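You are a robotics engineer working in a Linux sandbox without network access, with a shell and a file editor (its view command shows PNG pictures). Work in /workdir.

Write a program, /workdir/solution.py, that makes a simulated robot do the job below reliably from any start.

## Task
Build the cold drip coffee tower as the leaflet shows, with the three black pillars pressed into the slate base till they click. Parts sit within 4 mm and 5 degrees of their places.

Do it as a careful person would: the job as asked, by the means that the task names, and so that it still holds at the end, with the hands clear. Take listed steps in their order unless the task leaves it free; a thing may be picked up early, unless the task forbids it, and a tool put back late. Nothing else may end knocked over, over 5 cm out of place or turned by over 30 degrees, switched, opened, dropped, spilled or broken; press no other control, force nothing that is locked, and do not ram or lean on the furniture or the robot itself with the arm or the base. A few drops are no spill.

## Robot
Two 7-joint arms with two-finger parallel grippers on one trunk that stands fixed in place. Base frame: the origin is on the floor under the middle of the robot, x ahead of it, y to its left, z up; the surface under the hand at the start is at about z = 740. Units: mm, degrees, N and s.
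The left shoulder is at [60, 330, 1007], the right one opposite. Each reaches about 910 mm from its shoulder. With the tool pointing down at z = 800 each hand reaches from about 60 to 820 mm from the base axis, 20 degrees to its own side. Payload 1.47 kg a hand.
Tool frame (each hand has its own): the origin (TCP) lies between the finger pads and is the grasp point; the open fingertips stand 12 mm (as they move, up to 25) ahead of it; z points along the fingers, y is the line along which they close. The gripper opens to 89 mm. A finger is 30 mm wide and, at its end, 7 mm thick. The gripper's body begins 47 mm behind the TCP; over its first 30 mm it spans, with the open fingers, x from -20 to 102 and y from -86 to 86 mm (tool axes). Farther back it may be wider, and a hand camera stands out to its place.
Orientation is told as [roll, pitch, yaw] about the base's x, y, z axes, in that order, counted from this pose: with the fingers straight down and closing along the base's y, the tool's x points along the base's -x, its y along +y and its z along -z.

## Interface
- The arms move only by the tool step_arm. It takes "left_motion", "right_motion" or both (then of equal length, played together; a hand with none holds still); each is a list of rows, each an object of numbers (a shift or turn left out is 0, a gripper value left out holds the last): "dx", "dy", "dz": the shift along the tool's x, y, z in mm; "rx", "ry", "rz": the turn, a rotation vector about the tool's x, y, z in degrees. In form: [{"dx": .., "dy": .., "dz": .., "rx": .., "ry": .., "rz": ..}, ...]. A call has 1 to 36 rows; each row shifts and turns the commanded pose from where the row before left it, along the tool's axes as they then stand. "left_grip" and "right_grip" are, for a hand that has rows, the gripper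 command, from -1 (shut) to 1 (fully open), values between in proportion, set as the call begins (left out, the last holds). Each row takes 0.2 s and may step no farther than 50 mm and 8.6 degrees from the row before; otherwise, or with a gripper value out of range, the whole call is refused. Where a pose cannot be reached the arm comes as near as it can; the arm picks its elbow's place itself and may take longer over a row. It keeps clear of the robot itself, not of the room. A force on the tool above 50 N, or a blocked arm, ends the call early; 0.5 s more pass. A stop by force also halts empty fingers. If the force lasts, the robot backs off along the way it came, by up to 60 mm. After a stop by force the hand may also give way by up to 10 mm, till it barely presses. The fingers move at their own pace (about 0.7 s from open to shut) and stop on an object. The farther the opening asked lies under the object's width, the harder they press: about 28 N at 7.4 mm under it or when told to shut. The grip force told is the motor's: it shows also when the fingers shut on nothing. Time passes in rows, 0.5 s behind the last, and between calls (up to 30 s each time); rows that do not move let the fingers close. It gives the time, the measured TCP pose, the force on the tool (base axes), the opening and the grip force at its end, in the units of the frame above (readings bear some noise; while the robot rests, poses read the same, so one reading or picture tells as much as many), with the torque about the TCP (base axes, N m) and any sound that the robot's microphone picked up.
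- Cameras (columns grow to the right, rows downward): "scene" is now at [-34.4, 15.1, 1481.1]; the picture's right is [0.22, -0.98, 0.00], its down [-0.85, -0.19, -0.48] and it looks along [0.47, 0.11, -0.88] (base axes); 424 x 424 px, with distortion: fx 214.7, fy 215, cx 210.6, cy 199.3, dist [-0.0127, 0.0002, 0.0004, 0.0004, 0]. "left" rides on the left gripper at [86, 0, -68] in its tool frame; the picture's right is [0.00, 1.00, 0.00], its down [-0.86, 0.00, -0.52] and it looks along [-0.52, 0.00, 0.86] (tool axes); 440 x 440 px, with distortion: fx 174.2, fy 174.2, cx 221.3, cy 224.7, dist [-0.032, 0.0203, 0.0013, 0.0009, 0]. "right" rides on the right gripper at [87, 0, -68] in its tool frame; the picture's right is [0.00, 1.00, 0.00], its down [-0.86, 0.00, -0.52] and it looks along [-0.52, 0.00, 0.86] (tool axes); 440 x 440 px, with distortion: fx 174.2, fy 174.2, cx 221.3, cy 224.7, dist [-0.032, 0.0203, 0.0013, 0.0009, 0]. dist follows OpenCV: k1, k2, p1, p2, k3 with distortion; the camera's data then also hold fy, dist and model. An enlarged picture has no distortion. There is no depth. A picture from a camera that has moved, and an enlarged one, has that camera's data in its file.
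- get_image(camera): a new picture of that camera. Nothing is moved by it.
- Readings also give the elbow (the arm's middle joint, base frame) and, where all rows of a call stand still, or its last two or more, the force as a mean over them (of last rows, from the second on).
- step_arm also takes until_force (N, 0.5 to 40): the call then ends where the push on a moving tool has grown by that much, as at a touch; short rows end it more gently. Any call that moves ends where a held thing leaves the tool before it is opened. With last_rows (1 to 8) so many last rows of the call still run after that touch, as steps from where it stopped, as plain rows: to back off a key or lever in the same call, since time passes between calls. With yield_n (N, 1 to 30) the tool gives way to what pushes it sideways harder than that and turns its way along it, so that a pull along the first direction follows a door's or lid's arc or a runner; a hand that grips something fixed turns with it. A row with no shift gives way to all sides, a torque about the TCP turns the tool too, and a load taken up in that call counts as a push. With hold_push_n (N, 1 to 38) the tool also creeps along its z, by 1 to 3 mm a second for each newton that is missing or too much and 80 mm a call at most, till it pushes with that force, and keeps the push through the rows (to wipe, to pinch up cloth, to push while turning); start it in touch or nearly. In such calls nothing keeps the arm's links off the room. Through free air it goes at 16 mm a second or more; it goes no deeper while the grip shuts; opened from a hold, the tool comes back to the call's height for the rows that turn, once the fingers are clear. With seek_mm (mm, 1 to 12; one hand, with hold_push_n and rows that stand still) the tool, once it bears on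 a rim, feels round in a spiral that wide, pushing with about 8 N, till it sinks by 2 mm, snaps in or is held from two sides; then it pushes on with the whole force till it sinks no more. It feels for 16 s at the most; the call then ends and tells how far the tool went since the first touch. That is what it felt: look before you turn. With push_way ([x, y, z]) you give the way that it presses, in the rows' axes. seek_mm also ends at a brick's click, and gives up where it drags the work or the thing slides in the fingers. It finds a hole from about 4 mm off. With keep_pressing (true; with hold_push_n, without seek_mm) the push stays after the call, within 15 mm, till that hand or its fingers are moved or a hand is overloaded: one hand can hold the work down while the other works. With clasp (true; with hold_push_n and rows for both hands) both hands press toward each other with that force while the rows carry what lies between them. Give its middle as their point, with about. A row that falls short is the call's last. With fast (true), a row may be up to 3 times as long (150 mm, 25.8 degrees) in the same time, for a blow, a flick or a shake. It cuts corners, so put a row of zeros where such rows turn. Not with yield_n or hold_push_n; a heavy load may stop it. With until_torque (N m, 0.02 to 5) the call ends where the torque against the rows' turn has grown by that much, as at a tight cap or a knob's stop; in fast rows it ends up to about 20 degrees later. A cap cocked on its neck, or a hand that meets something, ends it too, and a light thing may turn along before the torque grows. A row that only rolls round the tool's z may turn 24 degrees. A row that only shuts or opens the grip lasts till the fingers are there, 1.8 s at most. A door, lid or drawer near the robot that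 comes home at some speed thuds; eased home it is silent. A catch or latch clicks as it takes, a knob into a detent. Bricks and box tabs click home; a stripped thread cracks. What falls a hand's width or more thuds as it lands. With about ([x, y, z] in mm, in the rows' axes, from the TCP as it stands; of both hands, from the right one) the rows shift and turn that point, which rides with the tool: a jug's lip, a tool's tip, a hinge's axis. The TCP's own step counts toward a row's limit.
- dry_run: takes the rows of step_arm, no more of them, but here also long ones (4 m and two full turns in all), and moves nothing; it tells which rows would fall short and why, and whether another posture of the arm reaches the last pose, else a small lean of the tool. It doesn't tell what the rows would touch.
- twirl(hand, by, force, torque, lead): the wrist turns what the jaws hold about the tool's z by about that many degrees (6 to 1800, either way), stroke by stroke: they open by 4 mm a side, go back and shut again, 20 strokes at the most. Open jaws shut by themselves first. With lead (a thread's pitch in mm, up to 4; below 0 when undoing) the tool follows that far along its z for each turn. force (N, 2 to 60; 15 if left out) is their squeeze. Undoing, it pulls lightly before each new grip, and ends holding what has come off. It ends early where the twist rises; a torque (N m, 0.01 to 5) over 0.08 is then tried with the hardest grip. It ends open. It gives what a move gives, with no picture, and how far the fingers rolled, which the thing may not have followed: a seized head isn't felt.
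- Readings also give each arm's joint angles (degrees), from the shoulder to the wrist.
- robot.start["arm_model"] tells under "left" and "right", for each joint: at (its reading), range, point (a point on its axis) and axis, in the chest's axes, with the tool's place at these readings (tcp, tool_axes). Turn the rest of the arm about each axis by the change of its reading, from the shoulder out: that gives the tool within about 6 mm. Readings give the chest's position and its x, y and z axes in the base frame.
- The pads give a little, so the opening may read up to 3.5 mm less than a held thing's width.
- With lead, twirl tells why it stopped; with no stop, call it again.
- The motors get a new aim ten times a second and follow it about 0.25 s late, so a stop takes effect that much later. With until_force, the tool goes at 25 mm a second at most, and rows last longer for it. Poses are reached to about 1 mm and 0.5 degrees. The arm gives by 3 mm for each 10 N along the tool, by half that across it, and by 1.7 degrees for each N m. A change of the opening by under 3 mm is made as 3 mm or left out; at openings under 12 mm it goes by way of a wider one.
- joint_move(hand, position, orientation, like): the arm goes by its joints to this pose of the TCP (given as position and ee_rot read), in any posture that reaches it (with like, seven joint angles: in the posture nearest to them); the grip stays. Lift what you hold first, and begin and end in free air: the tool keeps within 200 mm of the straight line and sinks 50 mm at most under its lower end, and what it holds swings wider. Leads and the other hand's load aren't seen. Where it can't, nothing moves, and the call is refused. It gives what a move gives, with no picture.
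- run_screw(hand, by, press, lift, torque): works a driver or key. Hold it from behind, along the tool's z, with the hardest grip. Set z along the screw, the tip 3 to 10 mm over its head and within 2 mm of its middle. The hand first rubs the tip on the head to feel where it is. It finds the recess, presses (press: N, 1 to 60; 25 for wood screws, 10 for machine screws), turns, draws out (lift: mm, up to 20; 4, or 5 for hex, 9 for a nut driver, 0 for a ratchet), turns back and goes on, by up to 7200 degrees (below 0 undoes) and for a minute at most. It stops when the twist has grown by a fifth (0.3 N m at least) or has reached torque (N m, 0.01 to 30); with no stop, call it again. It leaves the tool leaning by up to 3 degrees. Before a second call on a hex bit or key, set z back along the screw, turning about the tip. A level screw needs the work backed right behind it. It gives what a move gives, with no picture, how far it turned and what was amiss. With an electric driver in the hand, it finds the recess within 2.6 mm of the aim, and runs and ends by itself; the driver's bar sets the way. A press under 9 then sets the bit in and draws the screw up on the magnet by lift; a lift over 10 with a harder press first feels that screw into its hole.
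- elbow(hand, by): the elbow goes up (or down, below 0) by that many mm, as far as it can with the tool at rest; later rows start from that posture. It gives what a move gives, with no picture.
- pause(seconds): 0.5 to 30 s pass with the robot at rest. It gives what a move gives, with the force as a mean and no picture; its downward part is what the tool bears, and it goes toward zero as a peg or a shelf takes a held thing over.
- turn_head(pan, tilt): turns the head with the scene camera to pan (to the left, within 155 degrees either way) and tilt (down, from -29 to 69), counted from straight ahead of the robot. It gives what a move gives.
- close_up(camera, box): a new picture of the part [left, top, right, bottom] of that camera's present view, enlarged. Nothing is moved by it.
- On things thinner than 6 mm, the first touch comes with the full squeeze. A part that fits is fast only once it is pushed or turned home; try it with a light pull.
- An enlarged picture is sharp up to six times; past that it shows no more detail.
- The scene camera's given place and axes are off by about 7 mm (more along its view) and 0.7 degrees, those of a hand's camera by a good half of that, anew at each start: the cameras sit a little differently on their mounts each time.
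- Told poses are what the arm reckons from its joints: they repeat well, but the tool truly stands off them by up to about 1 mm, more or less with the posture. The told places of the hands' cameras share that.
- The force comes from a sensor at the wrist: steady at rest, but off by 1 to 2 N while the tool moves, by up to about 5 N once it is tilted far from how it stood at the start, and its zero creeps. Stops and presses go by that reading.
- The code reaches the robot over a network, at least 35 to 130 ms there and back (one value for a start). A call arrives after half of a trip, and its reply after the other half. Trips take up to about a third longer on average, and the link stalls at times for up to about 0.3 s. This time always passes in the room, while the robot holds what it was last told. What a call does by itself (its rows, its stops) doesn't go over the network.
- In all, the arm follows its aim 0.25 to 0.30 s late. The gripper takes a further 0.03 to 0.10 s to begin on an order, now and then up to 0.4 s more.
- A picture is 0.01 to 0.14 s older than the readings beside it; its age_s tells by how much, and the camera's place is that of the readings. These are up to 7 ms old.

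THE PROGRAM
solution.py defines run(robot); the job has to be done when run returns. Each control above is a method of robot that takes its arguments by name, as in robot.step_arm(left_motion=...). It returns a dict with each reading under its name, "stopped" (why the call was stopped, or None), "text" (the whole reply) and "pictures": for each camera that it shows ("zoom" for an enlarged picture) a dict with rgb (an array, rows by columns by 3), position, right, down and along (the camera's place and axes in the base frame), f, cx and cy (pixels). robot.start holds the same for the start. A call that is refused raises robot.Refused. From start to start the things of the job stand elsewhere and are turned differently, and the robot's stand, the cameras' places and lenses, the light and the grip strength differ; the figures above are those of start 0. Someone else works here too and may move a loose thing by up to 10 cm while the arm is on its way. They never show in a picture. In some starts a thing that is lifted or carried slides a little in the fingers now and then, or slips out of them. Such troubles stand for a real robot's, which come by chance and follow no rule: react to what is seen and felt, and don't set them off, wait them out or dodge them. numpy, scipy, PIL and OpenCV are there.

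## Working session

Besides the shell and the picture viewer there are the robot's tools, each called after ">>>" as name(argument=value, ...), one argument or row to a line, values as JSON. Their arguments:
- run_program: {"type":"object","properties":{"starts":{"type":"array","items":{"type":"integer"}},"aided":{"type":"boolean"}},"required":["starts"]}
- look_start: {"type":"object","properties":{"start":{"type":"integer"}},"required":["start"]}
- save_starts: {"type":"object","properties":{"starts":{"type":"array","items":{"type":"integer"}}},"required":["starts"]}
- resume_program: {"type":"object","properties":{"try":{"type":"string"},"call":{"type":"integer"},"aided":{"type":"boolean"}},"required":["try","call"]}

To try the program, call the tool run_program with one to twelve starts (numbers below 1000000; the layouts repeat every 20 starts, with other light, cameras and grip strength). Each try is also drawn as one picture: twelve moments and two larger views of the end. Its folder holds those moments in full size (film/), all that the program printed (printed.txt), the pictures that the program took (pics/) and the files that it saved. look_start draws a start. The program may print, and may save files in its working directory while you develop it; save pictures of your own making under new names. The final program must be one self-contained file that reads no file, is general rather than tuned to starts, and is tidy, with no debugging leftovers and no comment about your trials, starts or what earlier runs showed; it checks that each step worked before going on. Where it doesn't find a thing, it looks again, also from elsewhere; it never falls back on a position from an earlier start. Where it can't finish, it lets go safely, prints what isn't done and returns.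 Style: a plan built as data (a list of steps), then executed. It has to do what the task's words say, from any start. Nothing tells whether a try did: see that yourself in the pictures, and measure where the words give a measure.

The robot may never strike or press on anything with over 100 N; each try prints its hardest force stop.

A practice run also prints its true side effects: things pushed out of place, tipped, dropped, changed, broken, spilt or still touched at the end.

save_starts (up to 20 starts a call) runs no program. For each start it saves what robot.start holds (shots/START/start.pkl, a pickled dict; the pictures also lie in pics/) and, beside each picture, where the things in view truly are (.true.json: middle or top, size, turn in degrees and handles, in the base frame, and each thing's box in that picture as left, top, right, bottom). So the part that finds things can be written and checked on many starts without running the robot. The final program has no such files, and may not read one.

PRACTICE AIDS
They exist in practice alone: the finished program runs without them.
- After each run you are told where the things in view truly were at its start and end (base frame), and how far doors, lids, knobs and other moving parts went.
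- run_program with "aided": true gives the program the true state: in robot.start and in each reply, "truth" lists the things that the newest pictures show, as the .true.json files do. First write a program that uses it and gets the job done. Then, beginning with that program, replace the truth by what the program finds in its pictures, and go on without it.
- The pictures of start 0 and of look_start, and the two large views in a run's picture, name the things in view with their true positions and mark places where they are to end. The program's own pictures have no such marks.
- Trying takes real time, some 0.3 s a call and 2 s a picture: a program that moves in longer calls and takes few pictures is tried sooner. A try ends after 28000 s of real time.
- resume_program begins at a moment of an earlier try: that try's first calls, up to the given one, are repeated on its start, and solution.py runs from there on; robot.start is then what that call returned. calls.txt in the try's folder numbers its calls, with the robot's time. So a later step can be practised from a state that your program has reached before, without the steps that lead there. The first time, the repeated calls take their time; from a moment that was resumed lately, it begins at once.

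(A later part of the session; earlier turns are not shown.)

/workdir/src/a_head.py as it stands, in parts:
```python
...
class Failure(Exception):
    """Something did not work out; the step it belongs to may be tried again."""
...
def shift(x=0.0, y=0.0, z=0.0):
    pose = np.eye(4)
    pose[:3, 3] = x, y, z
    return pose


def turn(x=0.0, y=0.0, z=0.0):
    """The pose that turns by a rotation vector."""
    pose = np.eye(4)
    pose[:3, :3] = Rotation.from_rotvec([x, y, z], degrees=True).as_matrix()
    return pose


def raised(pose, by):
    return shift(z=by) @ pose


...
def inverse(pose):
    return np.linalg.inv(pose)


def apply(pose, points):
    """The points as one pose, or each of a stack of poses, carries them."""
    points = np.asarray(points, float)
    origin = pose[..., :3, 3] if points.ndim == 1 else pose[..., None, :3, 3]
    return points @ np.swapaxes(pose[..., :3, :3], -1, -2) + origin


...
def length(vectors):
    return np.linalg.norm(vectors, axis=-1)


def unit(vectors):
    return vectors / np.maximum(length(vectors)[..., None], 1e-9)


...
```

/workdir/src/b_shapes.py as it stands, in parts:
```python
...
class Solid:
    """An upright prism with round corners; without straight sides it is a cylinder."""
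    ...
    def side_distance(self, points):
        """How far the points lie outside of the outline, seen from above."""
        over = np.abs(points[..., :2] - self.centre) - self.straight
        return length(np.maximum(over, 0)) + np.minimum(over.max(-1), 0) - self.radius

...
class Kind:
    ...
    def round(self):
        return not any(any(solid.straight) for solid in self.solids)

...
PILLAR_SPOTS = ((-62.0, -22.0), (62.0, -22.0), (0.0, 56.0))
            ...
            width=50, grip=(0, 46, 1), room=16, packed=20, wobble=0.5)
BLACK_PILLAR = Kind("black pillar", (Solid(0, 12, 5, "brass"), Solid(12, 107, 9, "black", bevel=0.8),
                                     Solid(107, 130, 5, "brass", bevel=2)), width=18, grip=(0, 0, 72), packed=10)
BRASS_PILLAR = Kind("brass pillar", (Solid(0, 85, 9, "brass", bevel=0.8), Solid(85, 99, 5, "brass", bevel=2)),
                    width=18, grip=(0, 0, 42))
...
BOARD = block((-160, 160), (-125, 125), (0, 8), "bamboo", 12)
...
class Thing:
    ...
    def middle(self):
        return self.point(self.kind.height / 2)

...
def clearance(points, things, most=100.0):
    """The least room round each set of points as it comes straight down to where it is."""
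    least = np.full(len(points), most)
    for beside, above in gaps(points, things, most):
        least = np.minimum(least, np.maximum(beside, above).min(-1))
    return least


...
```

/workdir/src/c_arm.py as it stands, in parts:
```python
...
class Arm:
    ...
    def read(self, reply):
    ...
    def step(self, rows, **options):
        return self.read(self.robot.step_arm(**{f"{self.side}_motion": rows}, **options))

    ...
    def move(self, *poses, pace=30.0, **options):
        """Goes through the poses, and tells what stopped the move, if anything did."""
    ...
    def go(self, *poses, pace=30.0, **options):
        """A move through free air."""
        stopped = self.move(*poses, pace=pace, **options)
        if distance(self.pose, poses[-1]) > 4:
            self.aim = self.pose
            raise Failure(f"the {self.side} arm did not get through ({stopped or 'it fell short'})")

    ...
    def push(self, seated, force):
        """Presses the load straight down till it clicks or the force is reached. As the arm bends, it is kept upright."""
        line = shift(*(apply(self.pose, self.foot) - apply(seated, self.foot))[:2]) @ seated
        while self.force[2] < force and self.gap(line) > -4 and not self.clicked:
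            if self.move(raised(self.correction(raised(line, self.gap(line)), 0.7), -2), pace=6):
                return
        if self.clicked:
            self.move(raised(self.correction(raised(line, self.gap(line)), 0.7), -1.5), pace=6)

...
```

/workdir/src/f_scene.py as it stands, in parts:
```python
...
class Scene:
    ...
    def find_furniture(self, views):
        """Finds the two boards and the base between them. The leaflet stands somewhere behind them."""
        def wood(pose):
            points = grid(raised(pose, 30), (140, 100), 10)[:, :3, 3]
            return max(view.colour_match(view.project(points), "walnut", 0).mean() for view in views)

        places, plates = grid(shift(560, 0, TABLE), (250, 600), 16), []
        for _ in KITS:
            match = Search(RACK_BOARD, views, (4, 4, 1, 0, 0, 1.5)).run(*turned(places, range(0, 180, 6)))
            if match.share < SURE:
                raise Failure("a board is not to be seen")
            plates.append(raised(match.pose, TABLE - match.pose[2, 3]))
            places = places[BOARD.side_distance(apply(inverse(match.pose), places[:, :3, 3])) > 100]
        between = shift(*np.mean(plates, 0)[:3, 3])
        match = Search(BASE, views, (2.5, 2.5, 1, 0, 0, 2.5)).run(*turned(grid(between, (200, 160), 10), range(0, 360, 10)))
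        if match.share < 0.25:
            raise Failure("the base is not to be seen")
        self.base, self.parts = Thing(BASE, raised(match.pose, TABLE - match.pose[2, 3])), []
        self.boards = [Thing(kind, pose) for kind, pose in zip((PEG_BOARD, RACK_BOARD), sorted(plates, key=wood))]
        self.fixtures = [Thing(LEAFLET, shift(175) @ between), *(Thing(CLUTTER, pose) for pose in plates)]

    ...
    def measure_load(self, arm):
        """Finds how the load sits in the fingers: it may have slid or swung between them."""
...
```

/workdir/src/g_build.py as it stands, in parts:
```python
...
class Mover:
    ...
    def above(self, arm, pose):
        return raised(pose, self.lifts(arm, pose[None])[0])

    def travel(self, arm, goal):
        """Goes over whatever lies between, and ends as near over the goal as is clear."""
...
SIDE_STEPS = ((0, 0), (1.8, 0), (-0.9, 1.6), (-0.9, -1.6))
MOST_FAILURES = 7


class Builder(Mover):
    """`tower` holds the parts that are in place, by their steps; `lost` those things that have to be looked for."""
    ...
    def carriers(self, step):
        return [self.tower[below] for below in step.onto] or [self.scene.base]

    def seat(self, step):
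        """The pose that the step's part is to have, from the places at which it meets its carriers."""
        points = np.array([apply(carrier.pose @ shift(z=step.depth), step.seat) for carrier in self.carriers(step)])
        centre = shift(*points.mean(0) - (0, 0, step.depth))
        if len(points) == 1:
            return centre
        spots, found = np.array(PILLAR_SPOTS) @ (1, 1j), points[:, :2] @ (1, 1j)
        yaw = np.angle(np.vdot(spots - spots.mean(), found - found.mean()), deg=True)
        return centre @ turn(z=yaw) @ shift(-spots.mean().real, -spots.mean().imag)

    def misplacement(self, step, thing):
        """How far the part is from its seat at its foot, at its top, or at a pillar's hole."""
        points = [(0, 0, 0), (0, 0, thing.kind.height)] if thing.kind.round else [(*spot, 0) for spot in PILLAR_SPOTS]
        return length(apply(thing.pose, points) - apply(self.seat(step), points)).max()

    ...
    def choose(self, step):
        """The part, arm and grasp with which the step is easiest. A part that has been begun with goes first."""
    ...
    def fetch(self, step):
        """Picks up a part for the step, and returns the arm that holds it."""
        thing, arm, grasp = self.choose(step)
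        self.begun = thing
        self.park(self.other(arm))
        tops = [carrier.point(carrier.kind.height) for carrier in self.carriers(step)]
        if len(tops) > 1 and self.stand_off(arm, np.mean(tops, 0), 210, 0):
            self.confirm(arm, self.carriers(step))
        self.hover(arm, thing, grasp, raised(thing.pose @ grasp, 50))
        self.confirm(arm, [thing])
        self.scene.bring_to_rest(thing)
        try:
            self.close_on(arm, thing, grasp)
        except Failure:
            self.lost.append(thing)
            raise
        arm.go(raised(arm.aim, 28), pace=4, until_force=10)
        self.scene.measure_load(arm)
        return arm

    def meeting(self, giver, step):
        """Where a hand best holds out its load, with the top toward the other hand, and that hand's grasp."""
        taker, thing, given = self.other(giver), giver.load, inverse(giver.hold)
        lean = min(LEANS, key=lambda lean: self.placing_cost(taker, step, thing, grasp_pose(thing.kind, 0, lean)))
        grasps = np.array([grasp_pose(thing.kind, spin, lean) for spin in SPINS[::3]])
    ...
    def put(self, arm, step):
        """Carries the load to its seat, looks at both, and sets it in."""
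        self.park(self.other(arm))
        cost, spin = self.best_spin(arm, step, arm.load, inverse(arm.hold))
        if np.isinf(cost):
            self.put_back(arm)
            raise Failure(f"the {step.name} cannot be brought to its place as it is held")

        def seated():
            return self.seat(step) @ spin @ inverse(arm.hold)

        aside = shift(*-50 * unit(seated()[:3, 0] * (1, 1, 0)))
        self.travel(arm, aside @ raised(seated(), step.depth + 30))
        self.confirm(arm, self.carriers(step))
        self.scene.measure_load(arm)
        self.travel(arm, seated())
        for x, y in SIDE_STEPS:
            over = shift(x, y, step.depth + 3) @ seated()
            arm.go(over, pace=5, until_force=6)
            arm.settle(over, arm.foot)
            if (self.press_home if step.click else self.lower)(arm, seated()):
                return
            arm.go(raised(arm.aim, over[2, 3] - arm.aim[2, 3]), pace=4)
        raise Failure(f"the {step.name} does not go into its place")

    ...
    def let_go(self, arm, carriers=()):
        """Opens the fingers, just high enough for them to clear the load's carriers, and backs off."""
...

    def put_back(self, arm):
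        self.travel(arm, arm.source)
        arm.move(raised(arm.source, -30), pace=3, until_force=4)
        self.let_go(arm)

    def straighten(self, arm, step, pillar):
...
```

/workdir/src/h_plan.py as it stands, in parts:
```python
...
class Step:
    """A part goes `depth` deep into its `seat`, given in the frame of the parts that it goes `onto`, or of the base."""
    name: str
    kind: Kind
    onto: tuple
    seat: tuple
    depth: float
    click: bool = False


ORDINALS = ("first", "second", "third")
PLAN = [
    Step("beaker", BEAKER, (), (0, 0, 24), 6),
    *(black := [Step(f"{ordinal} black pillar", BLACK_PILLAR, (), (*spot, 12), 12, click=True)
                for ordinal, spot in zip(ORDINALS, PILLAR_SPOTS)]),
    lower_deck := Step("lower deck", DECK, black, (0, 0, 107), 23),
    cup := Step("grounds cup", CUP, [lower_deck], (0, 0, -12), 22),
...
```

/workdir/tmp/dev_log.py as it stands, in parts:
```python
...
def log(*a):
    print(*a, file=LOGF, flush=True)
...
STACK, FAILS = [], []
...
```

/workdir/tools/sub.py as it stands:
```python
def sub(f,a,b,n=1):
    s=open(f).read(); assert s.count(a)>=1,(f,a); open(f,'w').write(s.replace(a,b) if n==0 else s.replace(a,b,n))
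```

```bash
cd /workdir && cat > tmp/e.py <<'EOF'
exec(open('tools/sub.py').read())
sub('src/b_shapes.py','Solid(12, 107, 9, "black", bevel=0.8)','Solid(12, 107, 8.9, "black", bevel=0.4)')
sub('src/b_shapes.py','Solid(0, 85, 9, "brass", bevel=0.8), Solid(85, 99, 5, "brass", bevel=2)','Solid(0, 85, 9, "brass", bevel=0.5), Solid(85, 99, 5, "brass", bevel=2.2)')
sub('src/f_scene.py','places = places[BOARD.side_distance(apply(inverse(match.pose), places[:, :3, 3])) > 100]','places = places[BOARD.side_distance(apply(inverse(match.pose), places[:, :3, 3])) > 240]')
sub('src/c_arm.py','0.7), -1.5), pace=6)','0.7), -2.5), pace=6)')
sub('src/g_build.py','''        arm.go(raised(arm.aim, 28), pace=4, until_force=10)
        self.scene.measure_load(arm)
        return arm
''','''        arm.go(raised(arm.aim, 28), pace=4, until_force=10)
        height = thing.middle[2]
        self.scene.measure_load(arm)
        if height - thing.middle[2] > 3 + thing.kind.overlap / 8:
            self.set_down(arm)
            raise Failure(f"the {thing.kind.name} has slid in the fingers")
        return arm
''')
sub('src/g_build.py','''    def put_back(self, arm):
        self.travel(arm, arm.source)
        arm.move(raised(arm.source, -30), pace=3, until_force=4)
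        self.let_go(arm)
''','''    def set_down(self, arm):
        """Lowers the load from over the place that it was taken from, and lets go."""
        arm.move(raised(arm.source, -30), pace=3, until_force=4)
        self.let_go(arm)

    def put_back(self, arm):
        self.travel(arm, arm.source)
        self.set_down(arm)
''')
sub('src/g_build.py','''            arm.go(raised(arm.aim, over[2, 3] - arm.aim[2, 3]), pace=4)
''','''            arm.go(raised(arm.aim, over[2, 3] + 3 - arm.aim[2, 3]), pace=4)
            self.scene.measure_load(arm)
''')
EOF
python3 tmp/e.py; cat tmp/u4.py | head -40
```

```text
"""measure_load on recorded shots"""
exec(open('/workdir/tools/data.py').read())
_srun=Search.run; OUT=[]
def _s(self,*g):
    m=_srun(self,*g); OUT.append(f"{m.share:.2f}"); return m
Search.run=_s
for name in sys.argv[1:]:
    R=Run(name)
    for i in R.tagged('measure_load'):
        h=R.shots[i]; v=R.view(i); arm=R.arms[h['side']]; load=R.world(i)[h['load']]; OUT.clear(); t0=time.time()
        arm.load,arm.hold,arm.pose,arm.source=load,h['hold'],load.pose@inverse(h['hold']),np.eye(4); arm.camera.look=lambda p:v
        before=load.middle; Scene().measure_load(arm); t=R.truth(i,load.kind,load.pose)
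        print(name[4:],i,load.kind.name[:12],' '.join(OUT),'moved',(load.middle-before).round(1),'err',(load.middle-apply(t[1],(0,0,load.kind.height/2))).round(1),round(tilt(load.pose),1),t[2]['tilt'],f'{time.time()-t0:.0f}s',flush=True)
```

```bash
cd /workdir && cat > tmp/e.py <<'EOF'
exec(open('tools/sub.py').read())
sub('src/h_plan.py','''    click: bool = False
''','''    click: bool = False

    @property
    def spot(self):
        """Where the part belongs on the base, seen from above."""
        return self.onto[0].spot if len(self.onto) == 1 else self.seat[:2]
''')
s=open('src/g_build.py').read()
a=s.index('    def seat(self'); b=s.index('    def misplacement(')
s=s[:a]+'''    def seat(self, step):
        """The pose that the step's part is to have, from the places at which it meets its carriers.
        It uses some of the fit's play to come nearer to its spot on the base, so that errors do not add up."""
        points = np.array([apply(carrier.pose @ shift(z=step.depth), step.seat) for carrier in self.carriers(step)])
        pose = shift(*points.mean(0) - (0, 0, step.depth))
        if len(points) > 1:
            spots, found = np.array(PILLAR_SPOTS) @ (1, 1j), points[:, :2] @ (1, 1j)
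            yaw = np.angle(np.vdot(spots - spots.mean(), found - found.mean()), deg=True)
            pose = pose @ turn(z=yaw) @ shift(-spots.mean().real, -spots.mean().imag)
        off = (apply(self.scene.base.pose, (*step.spot, 24)) - pose[:3, 3])[:2]
        return shift(*unit(off) * min(length(off) / 3, PLAY)) @ pose

'''+s[b:]
s=s.replace('MOST_FAILURES = 7\n','PLAY = 0.7\nMOST_FAILURES = 7\n')
open('src/g_build.py','w').write(s)
EOF
python3 tmp/e.py
cat > tmp/dev_shift.py <<'EOF'
# ---- dev: makes the program's belief wrong, as if someone had moved a thing
SH = dict(done=set(), rng=None)
_co3 = Builder.carry_out
def _co4(self, step):
    if SH['rng'] is None:
        SH['rng'] = np.random.default_rng(int(abs(SPY.start['pictures']['left']['rgb'].astype(int).sum())))
        SH['base'] = PLAN[SH['rng'].integers(0, 6)].name
        SH['parts'] = {PLAN[i].name for i in SH['rng'].choice([0, 1, 4, 5, 6, 7, 11, 12], 3, replace=False)}
    if step.name not in SH['done']:
        SH['done'].add(step.name); rng = SH['rng']
        if step.name == SH['base']:
            b = self.scene.base; D = shift(rng.choice([-1, 1]) * rng.uniform(40, 90), rng.uniform(-15, 15)) @ b.pose @ turn(z=rng.uniform(-20, 20)) @ inverse(b.pose)
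            for t in (b, *self.tower.values()): t.pose = D @ t.pose
            log('INJECT base'); FAILS.append('SHIFT base@' + step.name)
        if step.name in SH['parts']:
            t = self.choose(step)[0]; self.begun = t; old = t.pose
            for _ in range(100):
                a = rng.uniform(0, 6.3); t.pose = shift(*rng.uniform(30, 100) * np.array([np.cos(a), np.sin(a)])) @ old
                if clearance(apply(t.pose[None], t.kind.skin), [p for p in self.scene.parts if p is not t])[0] > 30: break
            log('INJECT move', t.kind.name, (t.pose - old)[:2, 3].round()); FAILS.append('SHIFT ' + t.kind.name)
    return _co3(self, step)
Builder.carry_out = _co4
EOF
timeout 300 python3 tools/mock.py 2 | cut -c1-300; python3 tools/build.py tmp/dev_log.py tmp/dev_shift.py
```

```text
2 bea:r22 pil:l0 pil:l0 pil:l12 dec:l0 cup:r22 scr:r22 pil:r12 pil:r32 pil:r22 dec:l12 tan:r32 lid:r32 t=440 stretch=619 j5=40 j6=32 j7=161 cpu56 []
1611 lines
```

>>> run_program(
  starts=[1020,1025,1030,1037],
  aided=true,
)

```text
start 1020: the program ran to its end; ended at 1075 s after 418 calls; force stops 0; side effects: none; picture: runs/018_start1020/film.png
truly, at the start (base frame, mm): slate base middle [494.0, 193.0, 755.0], turned 179.0 degrees; brass pillar middle [411.0, -10.0, 797.0], turned -90.0 degrees; brass pillar middle [521.0, -10.0, 797.0], turned -90.0 degrees; brass pillar middle [631.0, -10.0, 797.0], turned -90.0 degrees; walnut deck middle [439.0, 465.0, 765.0], turned -90.0 degrees; walnut deck middle [603.0, 465.0, 765.0], turned -90.0 degrees; glass beaker middle [657.0, -69.0, 782.0], turned -94.0 degrees; grounds cup middle [533.0, -189.0, 797.0], turned -90.0 degrees; drip screen middle [495.0, -115.0, 761.0], turned 71.0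 degrees; water tank middle [400.0, -211.0, 796.0], turned 150.0 degrees; tank lid middle [400.0, -74.0, 763.0], turned -11.0 degrees; black pillar middle [411.0, 330.0, 815.0], turned -90.0 degrees; black pillar middle [521.0, 330.0, 815.0], turned -90.0 degrees; black pillar middle [631.0, 330.0, 815.0], turned -90.0 degrees; bamboo peg board middle [521.0, -105.0, 763.0], turned -90.0 degrees; bamboo rack board middle [521.0, 425.0, 751.0], turned -90.0 degrees
truly, at the end (base frame, mm): slate base middle [494.0, 193.0, 755.0], turned 179.0 degrees; brass pillar middle [494.0, 144.0, 919.0], turned 70.0 degrees; brass pillar middle [557.0, 222.0, 919.0], turned 160.0 degrees; brass pillar middle [433.0, 223.0, 919.0], turned -80.0 degrees; walnut deck middle [495.0, 185.0, 959.0], turned 180.0 degrees; walnut deck middle [494.0, 185.0, 864.0], turned 179.0 degrees; glass beaker middle [495.0, 201.0, 798.0], turned -4.0 degrees; grounds cup middle [494.0, 200.0, 881.0], turned 75.0 degrees; drip screen middle [494.0, 200.0, 910.0], turned -155.0 degrees; water tank middle [495.0, 201.0, 978.0], turned 87.0 degrees; tank lid middle [495.0, 201.0, 1035.0], turned 109.0 degrees; black pillar middle [494.0, 144.0, 817.0], turned -90.0 degrees; black pillar middle [432.0, 223.0, 817.0], turned -19.0 degrees; black pillar middle [557.0, 222.0, 817.0], turned 20.0 degrees; bamboo peg board middle [521.0, -105.0, 763.0], turned -90.0 degrees; bamboo rack board middle [521.0, 425.0, 751.0], turned -90.0 degrees
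calls 418 clock 1075.0 cpu 450 pics 111 failures ['SHIFT base@lower deck', 'black pillar is not where it was', 'SHIFT grounds cup', 'grounds cup is not where it was', 'grounds cup is not where it was', 'SHIFT drip screen', 'drip screen is not where it was', 'SHIFT water tank', 'water tank is not where it was']

start 1025: the program ran to its end; ended at 821 s after 333 calls; force stops 0; side effects: none; picture: runs/018_start1025/film.png
truly, at the start (base frame, mm): slate base middle [510.0, 172.0, 755.0], turned 30.0 degrees; brass pillar middle [411.0, -10.0, 797.0], turned -90.0 degrees; brass pillar middle [521.0, -10.0, 797.0], turned -90.0 degrees; brass pillar middle [631.0, -10.0, 797.0], turned -90.0 degrees; walnut deck middle [439.0, 465.0, 765.0], turned -90.0 degrees; walnut deck middle [603.0, 465.0, 765.0], turned -90.0 degrees; glass beaker middle [603.0, -113.0, 782.0], turned -179.0 degrees; grounds cup middle [533.0, -189.0, 797.0], turned -90.0 degrees; drip screen middle [397.0, -203.0, 761.0], turned -114.0 degrees; water tank middle [629.0, -189.0, 800.0], turned -90.0 degrees; tank lid middle [515.0, -102.0, 763.0], turned -109.0 degrees; black pillar middle [411.0, 330.0, 815.0], turned -90.0 degrees; black pillar middle [521.0, 330.0, 815.0], turned -90.0 degrees; black pillar middle [631.0, 330.0, 815.0], turned -90.0 degrees; bamboo peg board middle [521.0, -105.0, 763.0], turned -90.0 degrees; bamboo rack board middle [521.0, 425.0, 751.0], turned -90.0 degrees
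truly, at the end (base frame, mm): slate base middle [510.0, 172.0, 755.0], turned 30.0 degrees; brass pillar middle [411.0, -10.0, 797.0], turned -90.0 degrees; brass pillar middle [521.0, -10.0, 797.0], turned -90.0 degrees; brass pillar middle [631.0, -10.0, 797.0], turned -90.0 degrees; walnut deck middle [506.0, 179.0, 864.0], turned 30.0 degrees; walnut deck middle [603.0, 465.0, 765.0], turned -90.0 degrees; glass beaker middle [514.0, 167.0, 798.0], turned -29.0 degrees; grounds cup middle [533.0, -189.0, 797.0], turned -83.0 degrees; drip screen middle [397.0, -203.0, 761.0], turned -114.0 degrees; water tank middle [629.0, -189.0, 800.0], turned -90.0 degrees; tank lid middle [515.0, -102.0, 763.0], turned -109.0 degrees; black pillar middle [485.0, 214.0, 817.0], turned 139.0 degrees; black pillar middle [471.0, 115.0, 817.0], turned -79.0 degrees; black pillar middle [578.0, 178.0, 817.0], turned 41.0 degrees; bamboo peg board middle [521.0, -105.0, 763.0], turned -90.0 degrees; bamboo rack board middle [521.0, 425.0, 751.0], turned -90.0 degrees
Gave up: the slate base is nowhere to be seen. Not done: grounds cup, drip screen, first brass pillar, second brass pillar, third brass pillar, upper deck, water tank, lid.
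calls 333 clock 821.0 cpu 278 pics 108 failures ['SHIFT base@grounds cup', 'walnut deck is not where it was', 'slate base is nowhere to be seen']

start 1030: the program ran to its end; ended at 1085 s after 426 calls; force stops 0; side effects: none; picture: runs/018_start1030/film.png
truly, at the start (base frame, mm): slate base middle [578.0, 111.0, 755.0], turned 24.0 degrees; brass pillar middle [509.0, -59.0, 797.0], turned -88.0 degrees; brass pillar middle [619.0, -56.0, 797.0], turned -88.0 degrees; brass pillar middle [729.0, -53.0, 797.0], turned -88.0 degrees; walnut deck middle [540.0, 408.0, 765.0], turned -87.0 degrees; walnut deck middle [703.0, 416.0, 765.0], turned -87.0 degrees; glass beaker middle [714.0, -146.0, 782.0], turned -107.0 degrees; grounds cup middle [636.0, -235.0, 797.0], turned -88.0 degrees; drip screen middle [489.0, -122.0, 761.0], turned -38.0 degrees; water tank middle [732.0, -232.0, 800.0], turned -88.0 degrees; tank lid middle [484.0, -209.0, 763.0], turned 50.0 degrees; black pillar middle [518.0, 271.0, 815.0], turned -87.0 degrees; black pillar middle [628.0, 277.0, 815.0], turned -87.0 degrees; black pillar middle [738.0, 282.0, 815.0], turned -87.0 degrees; bamboo peg board middle [622.0, -151.0, 763.0], turned -88.0 degrees
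truly, at the end (base frame, mm): slate base middle [578.0, 111.0, 755.0], turned 24.0 degrees; brass pillar middle [535.0, 60.0, 919.0], turned 51.0 degrees; brass pillar middle [649.0, 111.0, 919.0], turned 159.0 degrees; brass pillar middle [558.0, 156.0, 919.0], turned -40.0 degrees; walnut deck middle [575.0, 119.0, 864.0], turned 24.0 degrees; walnut deck middle [576.0, 119.0, 959.0], turned 25.0 degrees; glass beaker middle [582.0, 105.0, 798.0], turned -168.0 degrees; grounds cup middle [582.0, 106.0, 881.0], turned 22.0 degrees; water tank middle [582.0, 106.0, 978.0], turned -99.0 degrees; tank lid middle [582.0, 105.0, 1035.0], turned -50.0 degrees; black pillar middle [648.0, 110.0, 817.0], turned 12.0 degrees; black pillar middle [534.0, 59.0, 817.0], turned 41.0 degrees; bamboo peg board middle [622.0, -151.0, 763.0], turned -88.0 degrees; bamboo rack board middle [623.0, 372.0, 751.0], turned -87.0 degrees
calls 426 clock 1085.1 cpu 465 pics 112 failures ['SHIFT base@beaker', 'SHIFT glass beaker', 'glass beaker is not where it was', 'slate base is not where it was', 'SHIFT grounds cup', 'grounds cup is not where it was', 'grounds cup is not where it was', 'SHIFT tank lid', 'tank lid is not where it was']

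start 1037: the program ran to its end; ended at 1126 s after 436 calls; force stops 0; side effects: none; picture: runs/018_start1037/film.png
truly, at the start (base frame, mm): slate base middle [435.0, 53.0, 755.0], turned 85.0 degrees; brass pillar middle [419.0, -112.0, 797.0], turned -87.0 degrees; brass pillar middle [529.0, -107.0, 797.0], turned -87.0 degrees; brass pillar middle [639.0, -102.0, 797.0], turned -87.0 degrees; walnut deck middle [431.0, 358.0, 765.0], turned -87.0 degrees; walnut deck middle [594.0, 367.0, 765.0], turned -87.0 degrees; glass beaker middle [656.0, -201.0, 782.0], turned -77.0 degrees; grounds cup middle [549.0, -286.0, 797.0], turned -87.0 degrees; drip screen middle [507.0, -209.0, 761.0], turned -138.0 degrees; water tank middle [645.0, -281.0, 800.0], turned -87.0 degrees; tank lid middle [389.0, -218.0, 763.0], turned 138.0 degrees; black pillar middle [410.0, 221.0, 815.0], turned -87.0 degrees; black pillar middle [520.0, 228.0, 815.0], turned -87.0 degrees; black pillar middle [630.0, 234.0, 815.0], turned -87.0 degrees; bamboo peg board middle [533.0, -202.0, 763.0], turned -87.0 degrees; bamboo rack board middle [515.0, 322.0, 751.0], turned -87.0 degrees
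truly, at the end (base frame, mm): slate base middle [435.0, 53.0, 755.0], turned 85.0 degrees; brass pillar middle [387.0, 58.0, 919.0], turned 130.0 degrees; brass pillar middle [460.0, -10.0, 919.0], turned -116.0 degrees; brass pillar middle [470.0, 113.0, 919.0], turned -151.0 degrees; walnut deck middle [429.0, 54.0, 959.0], turned 85.0 degrees; walnut deck middle [428.0, 54.0, 864.0], turned 85.0 degrees; glass beaker middle [442.0, 53.0, 798.0], turned 89.0 degrees; grounds cup middle [444.0, 54.0, 881.0], turned 30.0 degrees; drip screen middle [443.0, 54.0, 910.0], turned 128.0 degrees; water tank middle [444.0, 53.0, 978.0], turned 139.0 degrees; tank lid middle [444.0, 53.0, 1035.0], turned 38.0 degrees; black pillar middle [387.0, 58.0, 817.0], turned -79.0 degrees; black pillar middle [470.0, 113.0, 817.0], turned 79.0 degrees; black pillar middle [460.0, -10.0, 817.0], turned -43.0 degrees; bamboo peg board middle [533.0, -202.0, 763.0], turned -87.0 degrees; bamboo rack board middle [515.0, 322.0, 751.0], turned -87.0 degrees
calls 436 clock 1126.2 cpu 440 pics 120 failures ['SHIFT base@first black pillar', 'SHIFT black pillar', 'black pillar is not where it was', 'slate base is not where it was', 'SHIFT brass pillar', 'brass pillar is not where it was', 'walnut deck has slipped', 'walnut deck is not where it was', 'SHIFT tank lid', 'tank lid is not where it was']
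```

```bash
cd /workdir && ls && wc -l src/*.py
```

```text
pics
runs
shots
solution.py
src
start0
tmp
tools
  108 src/a_head.py
  296 src/b_shapes.py
  186 src/c_arm.py
  111 src/d_view.py
  103 src/e_fit.py
  162 src/f_scene.py
  456 src/g_build.py
   46 src/h_plan.py
 1468 total
```

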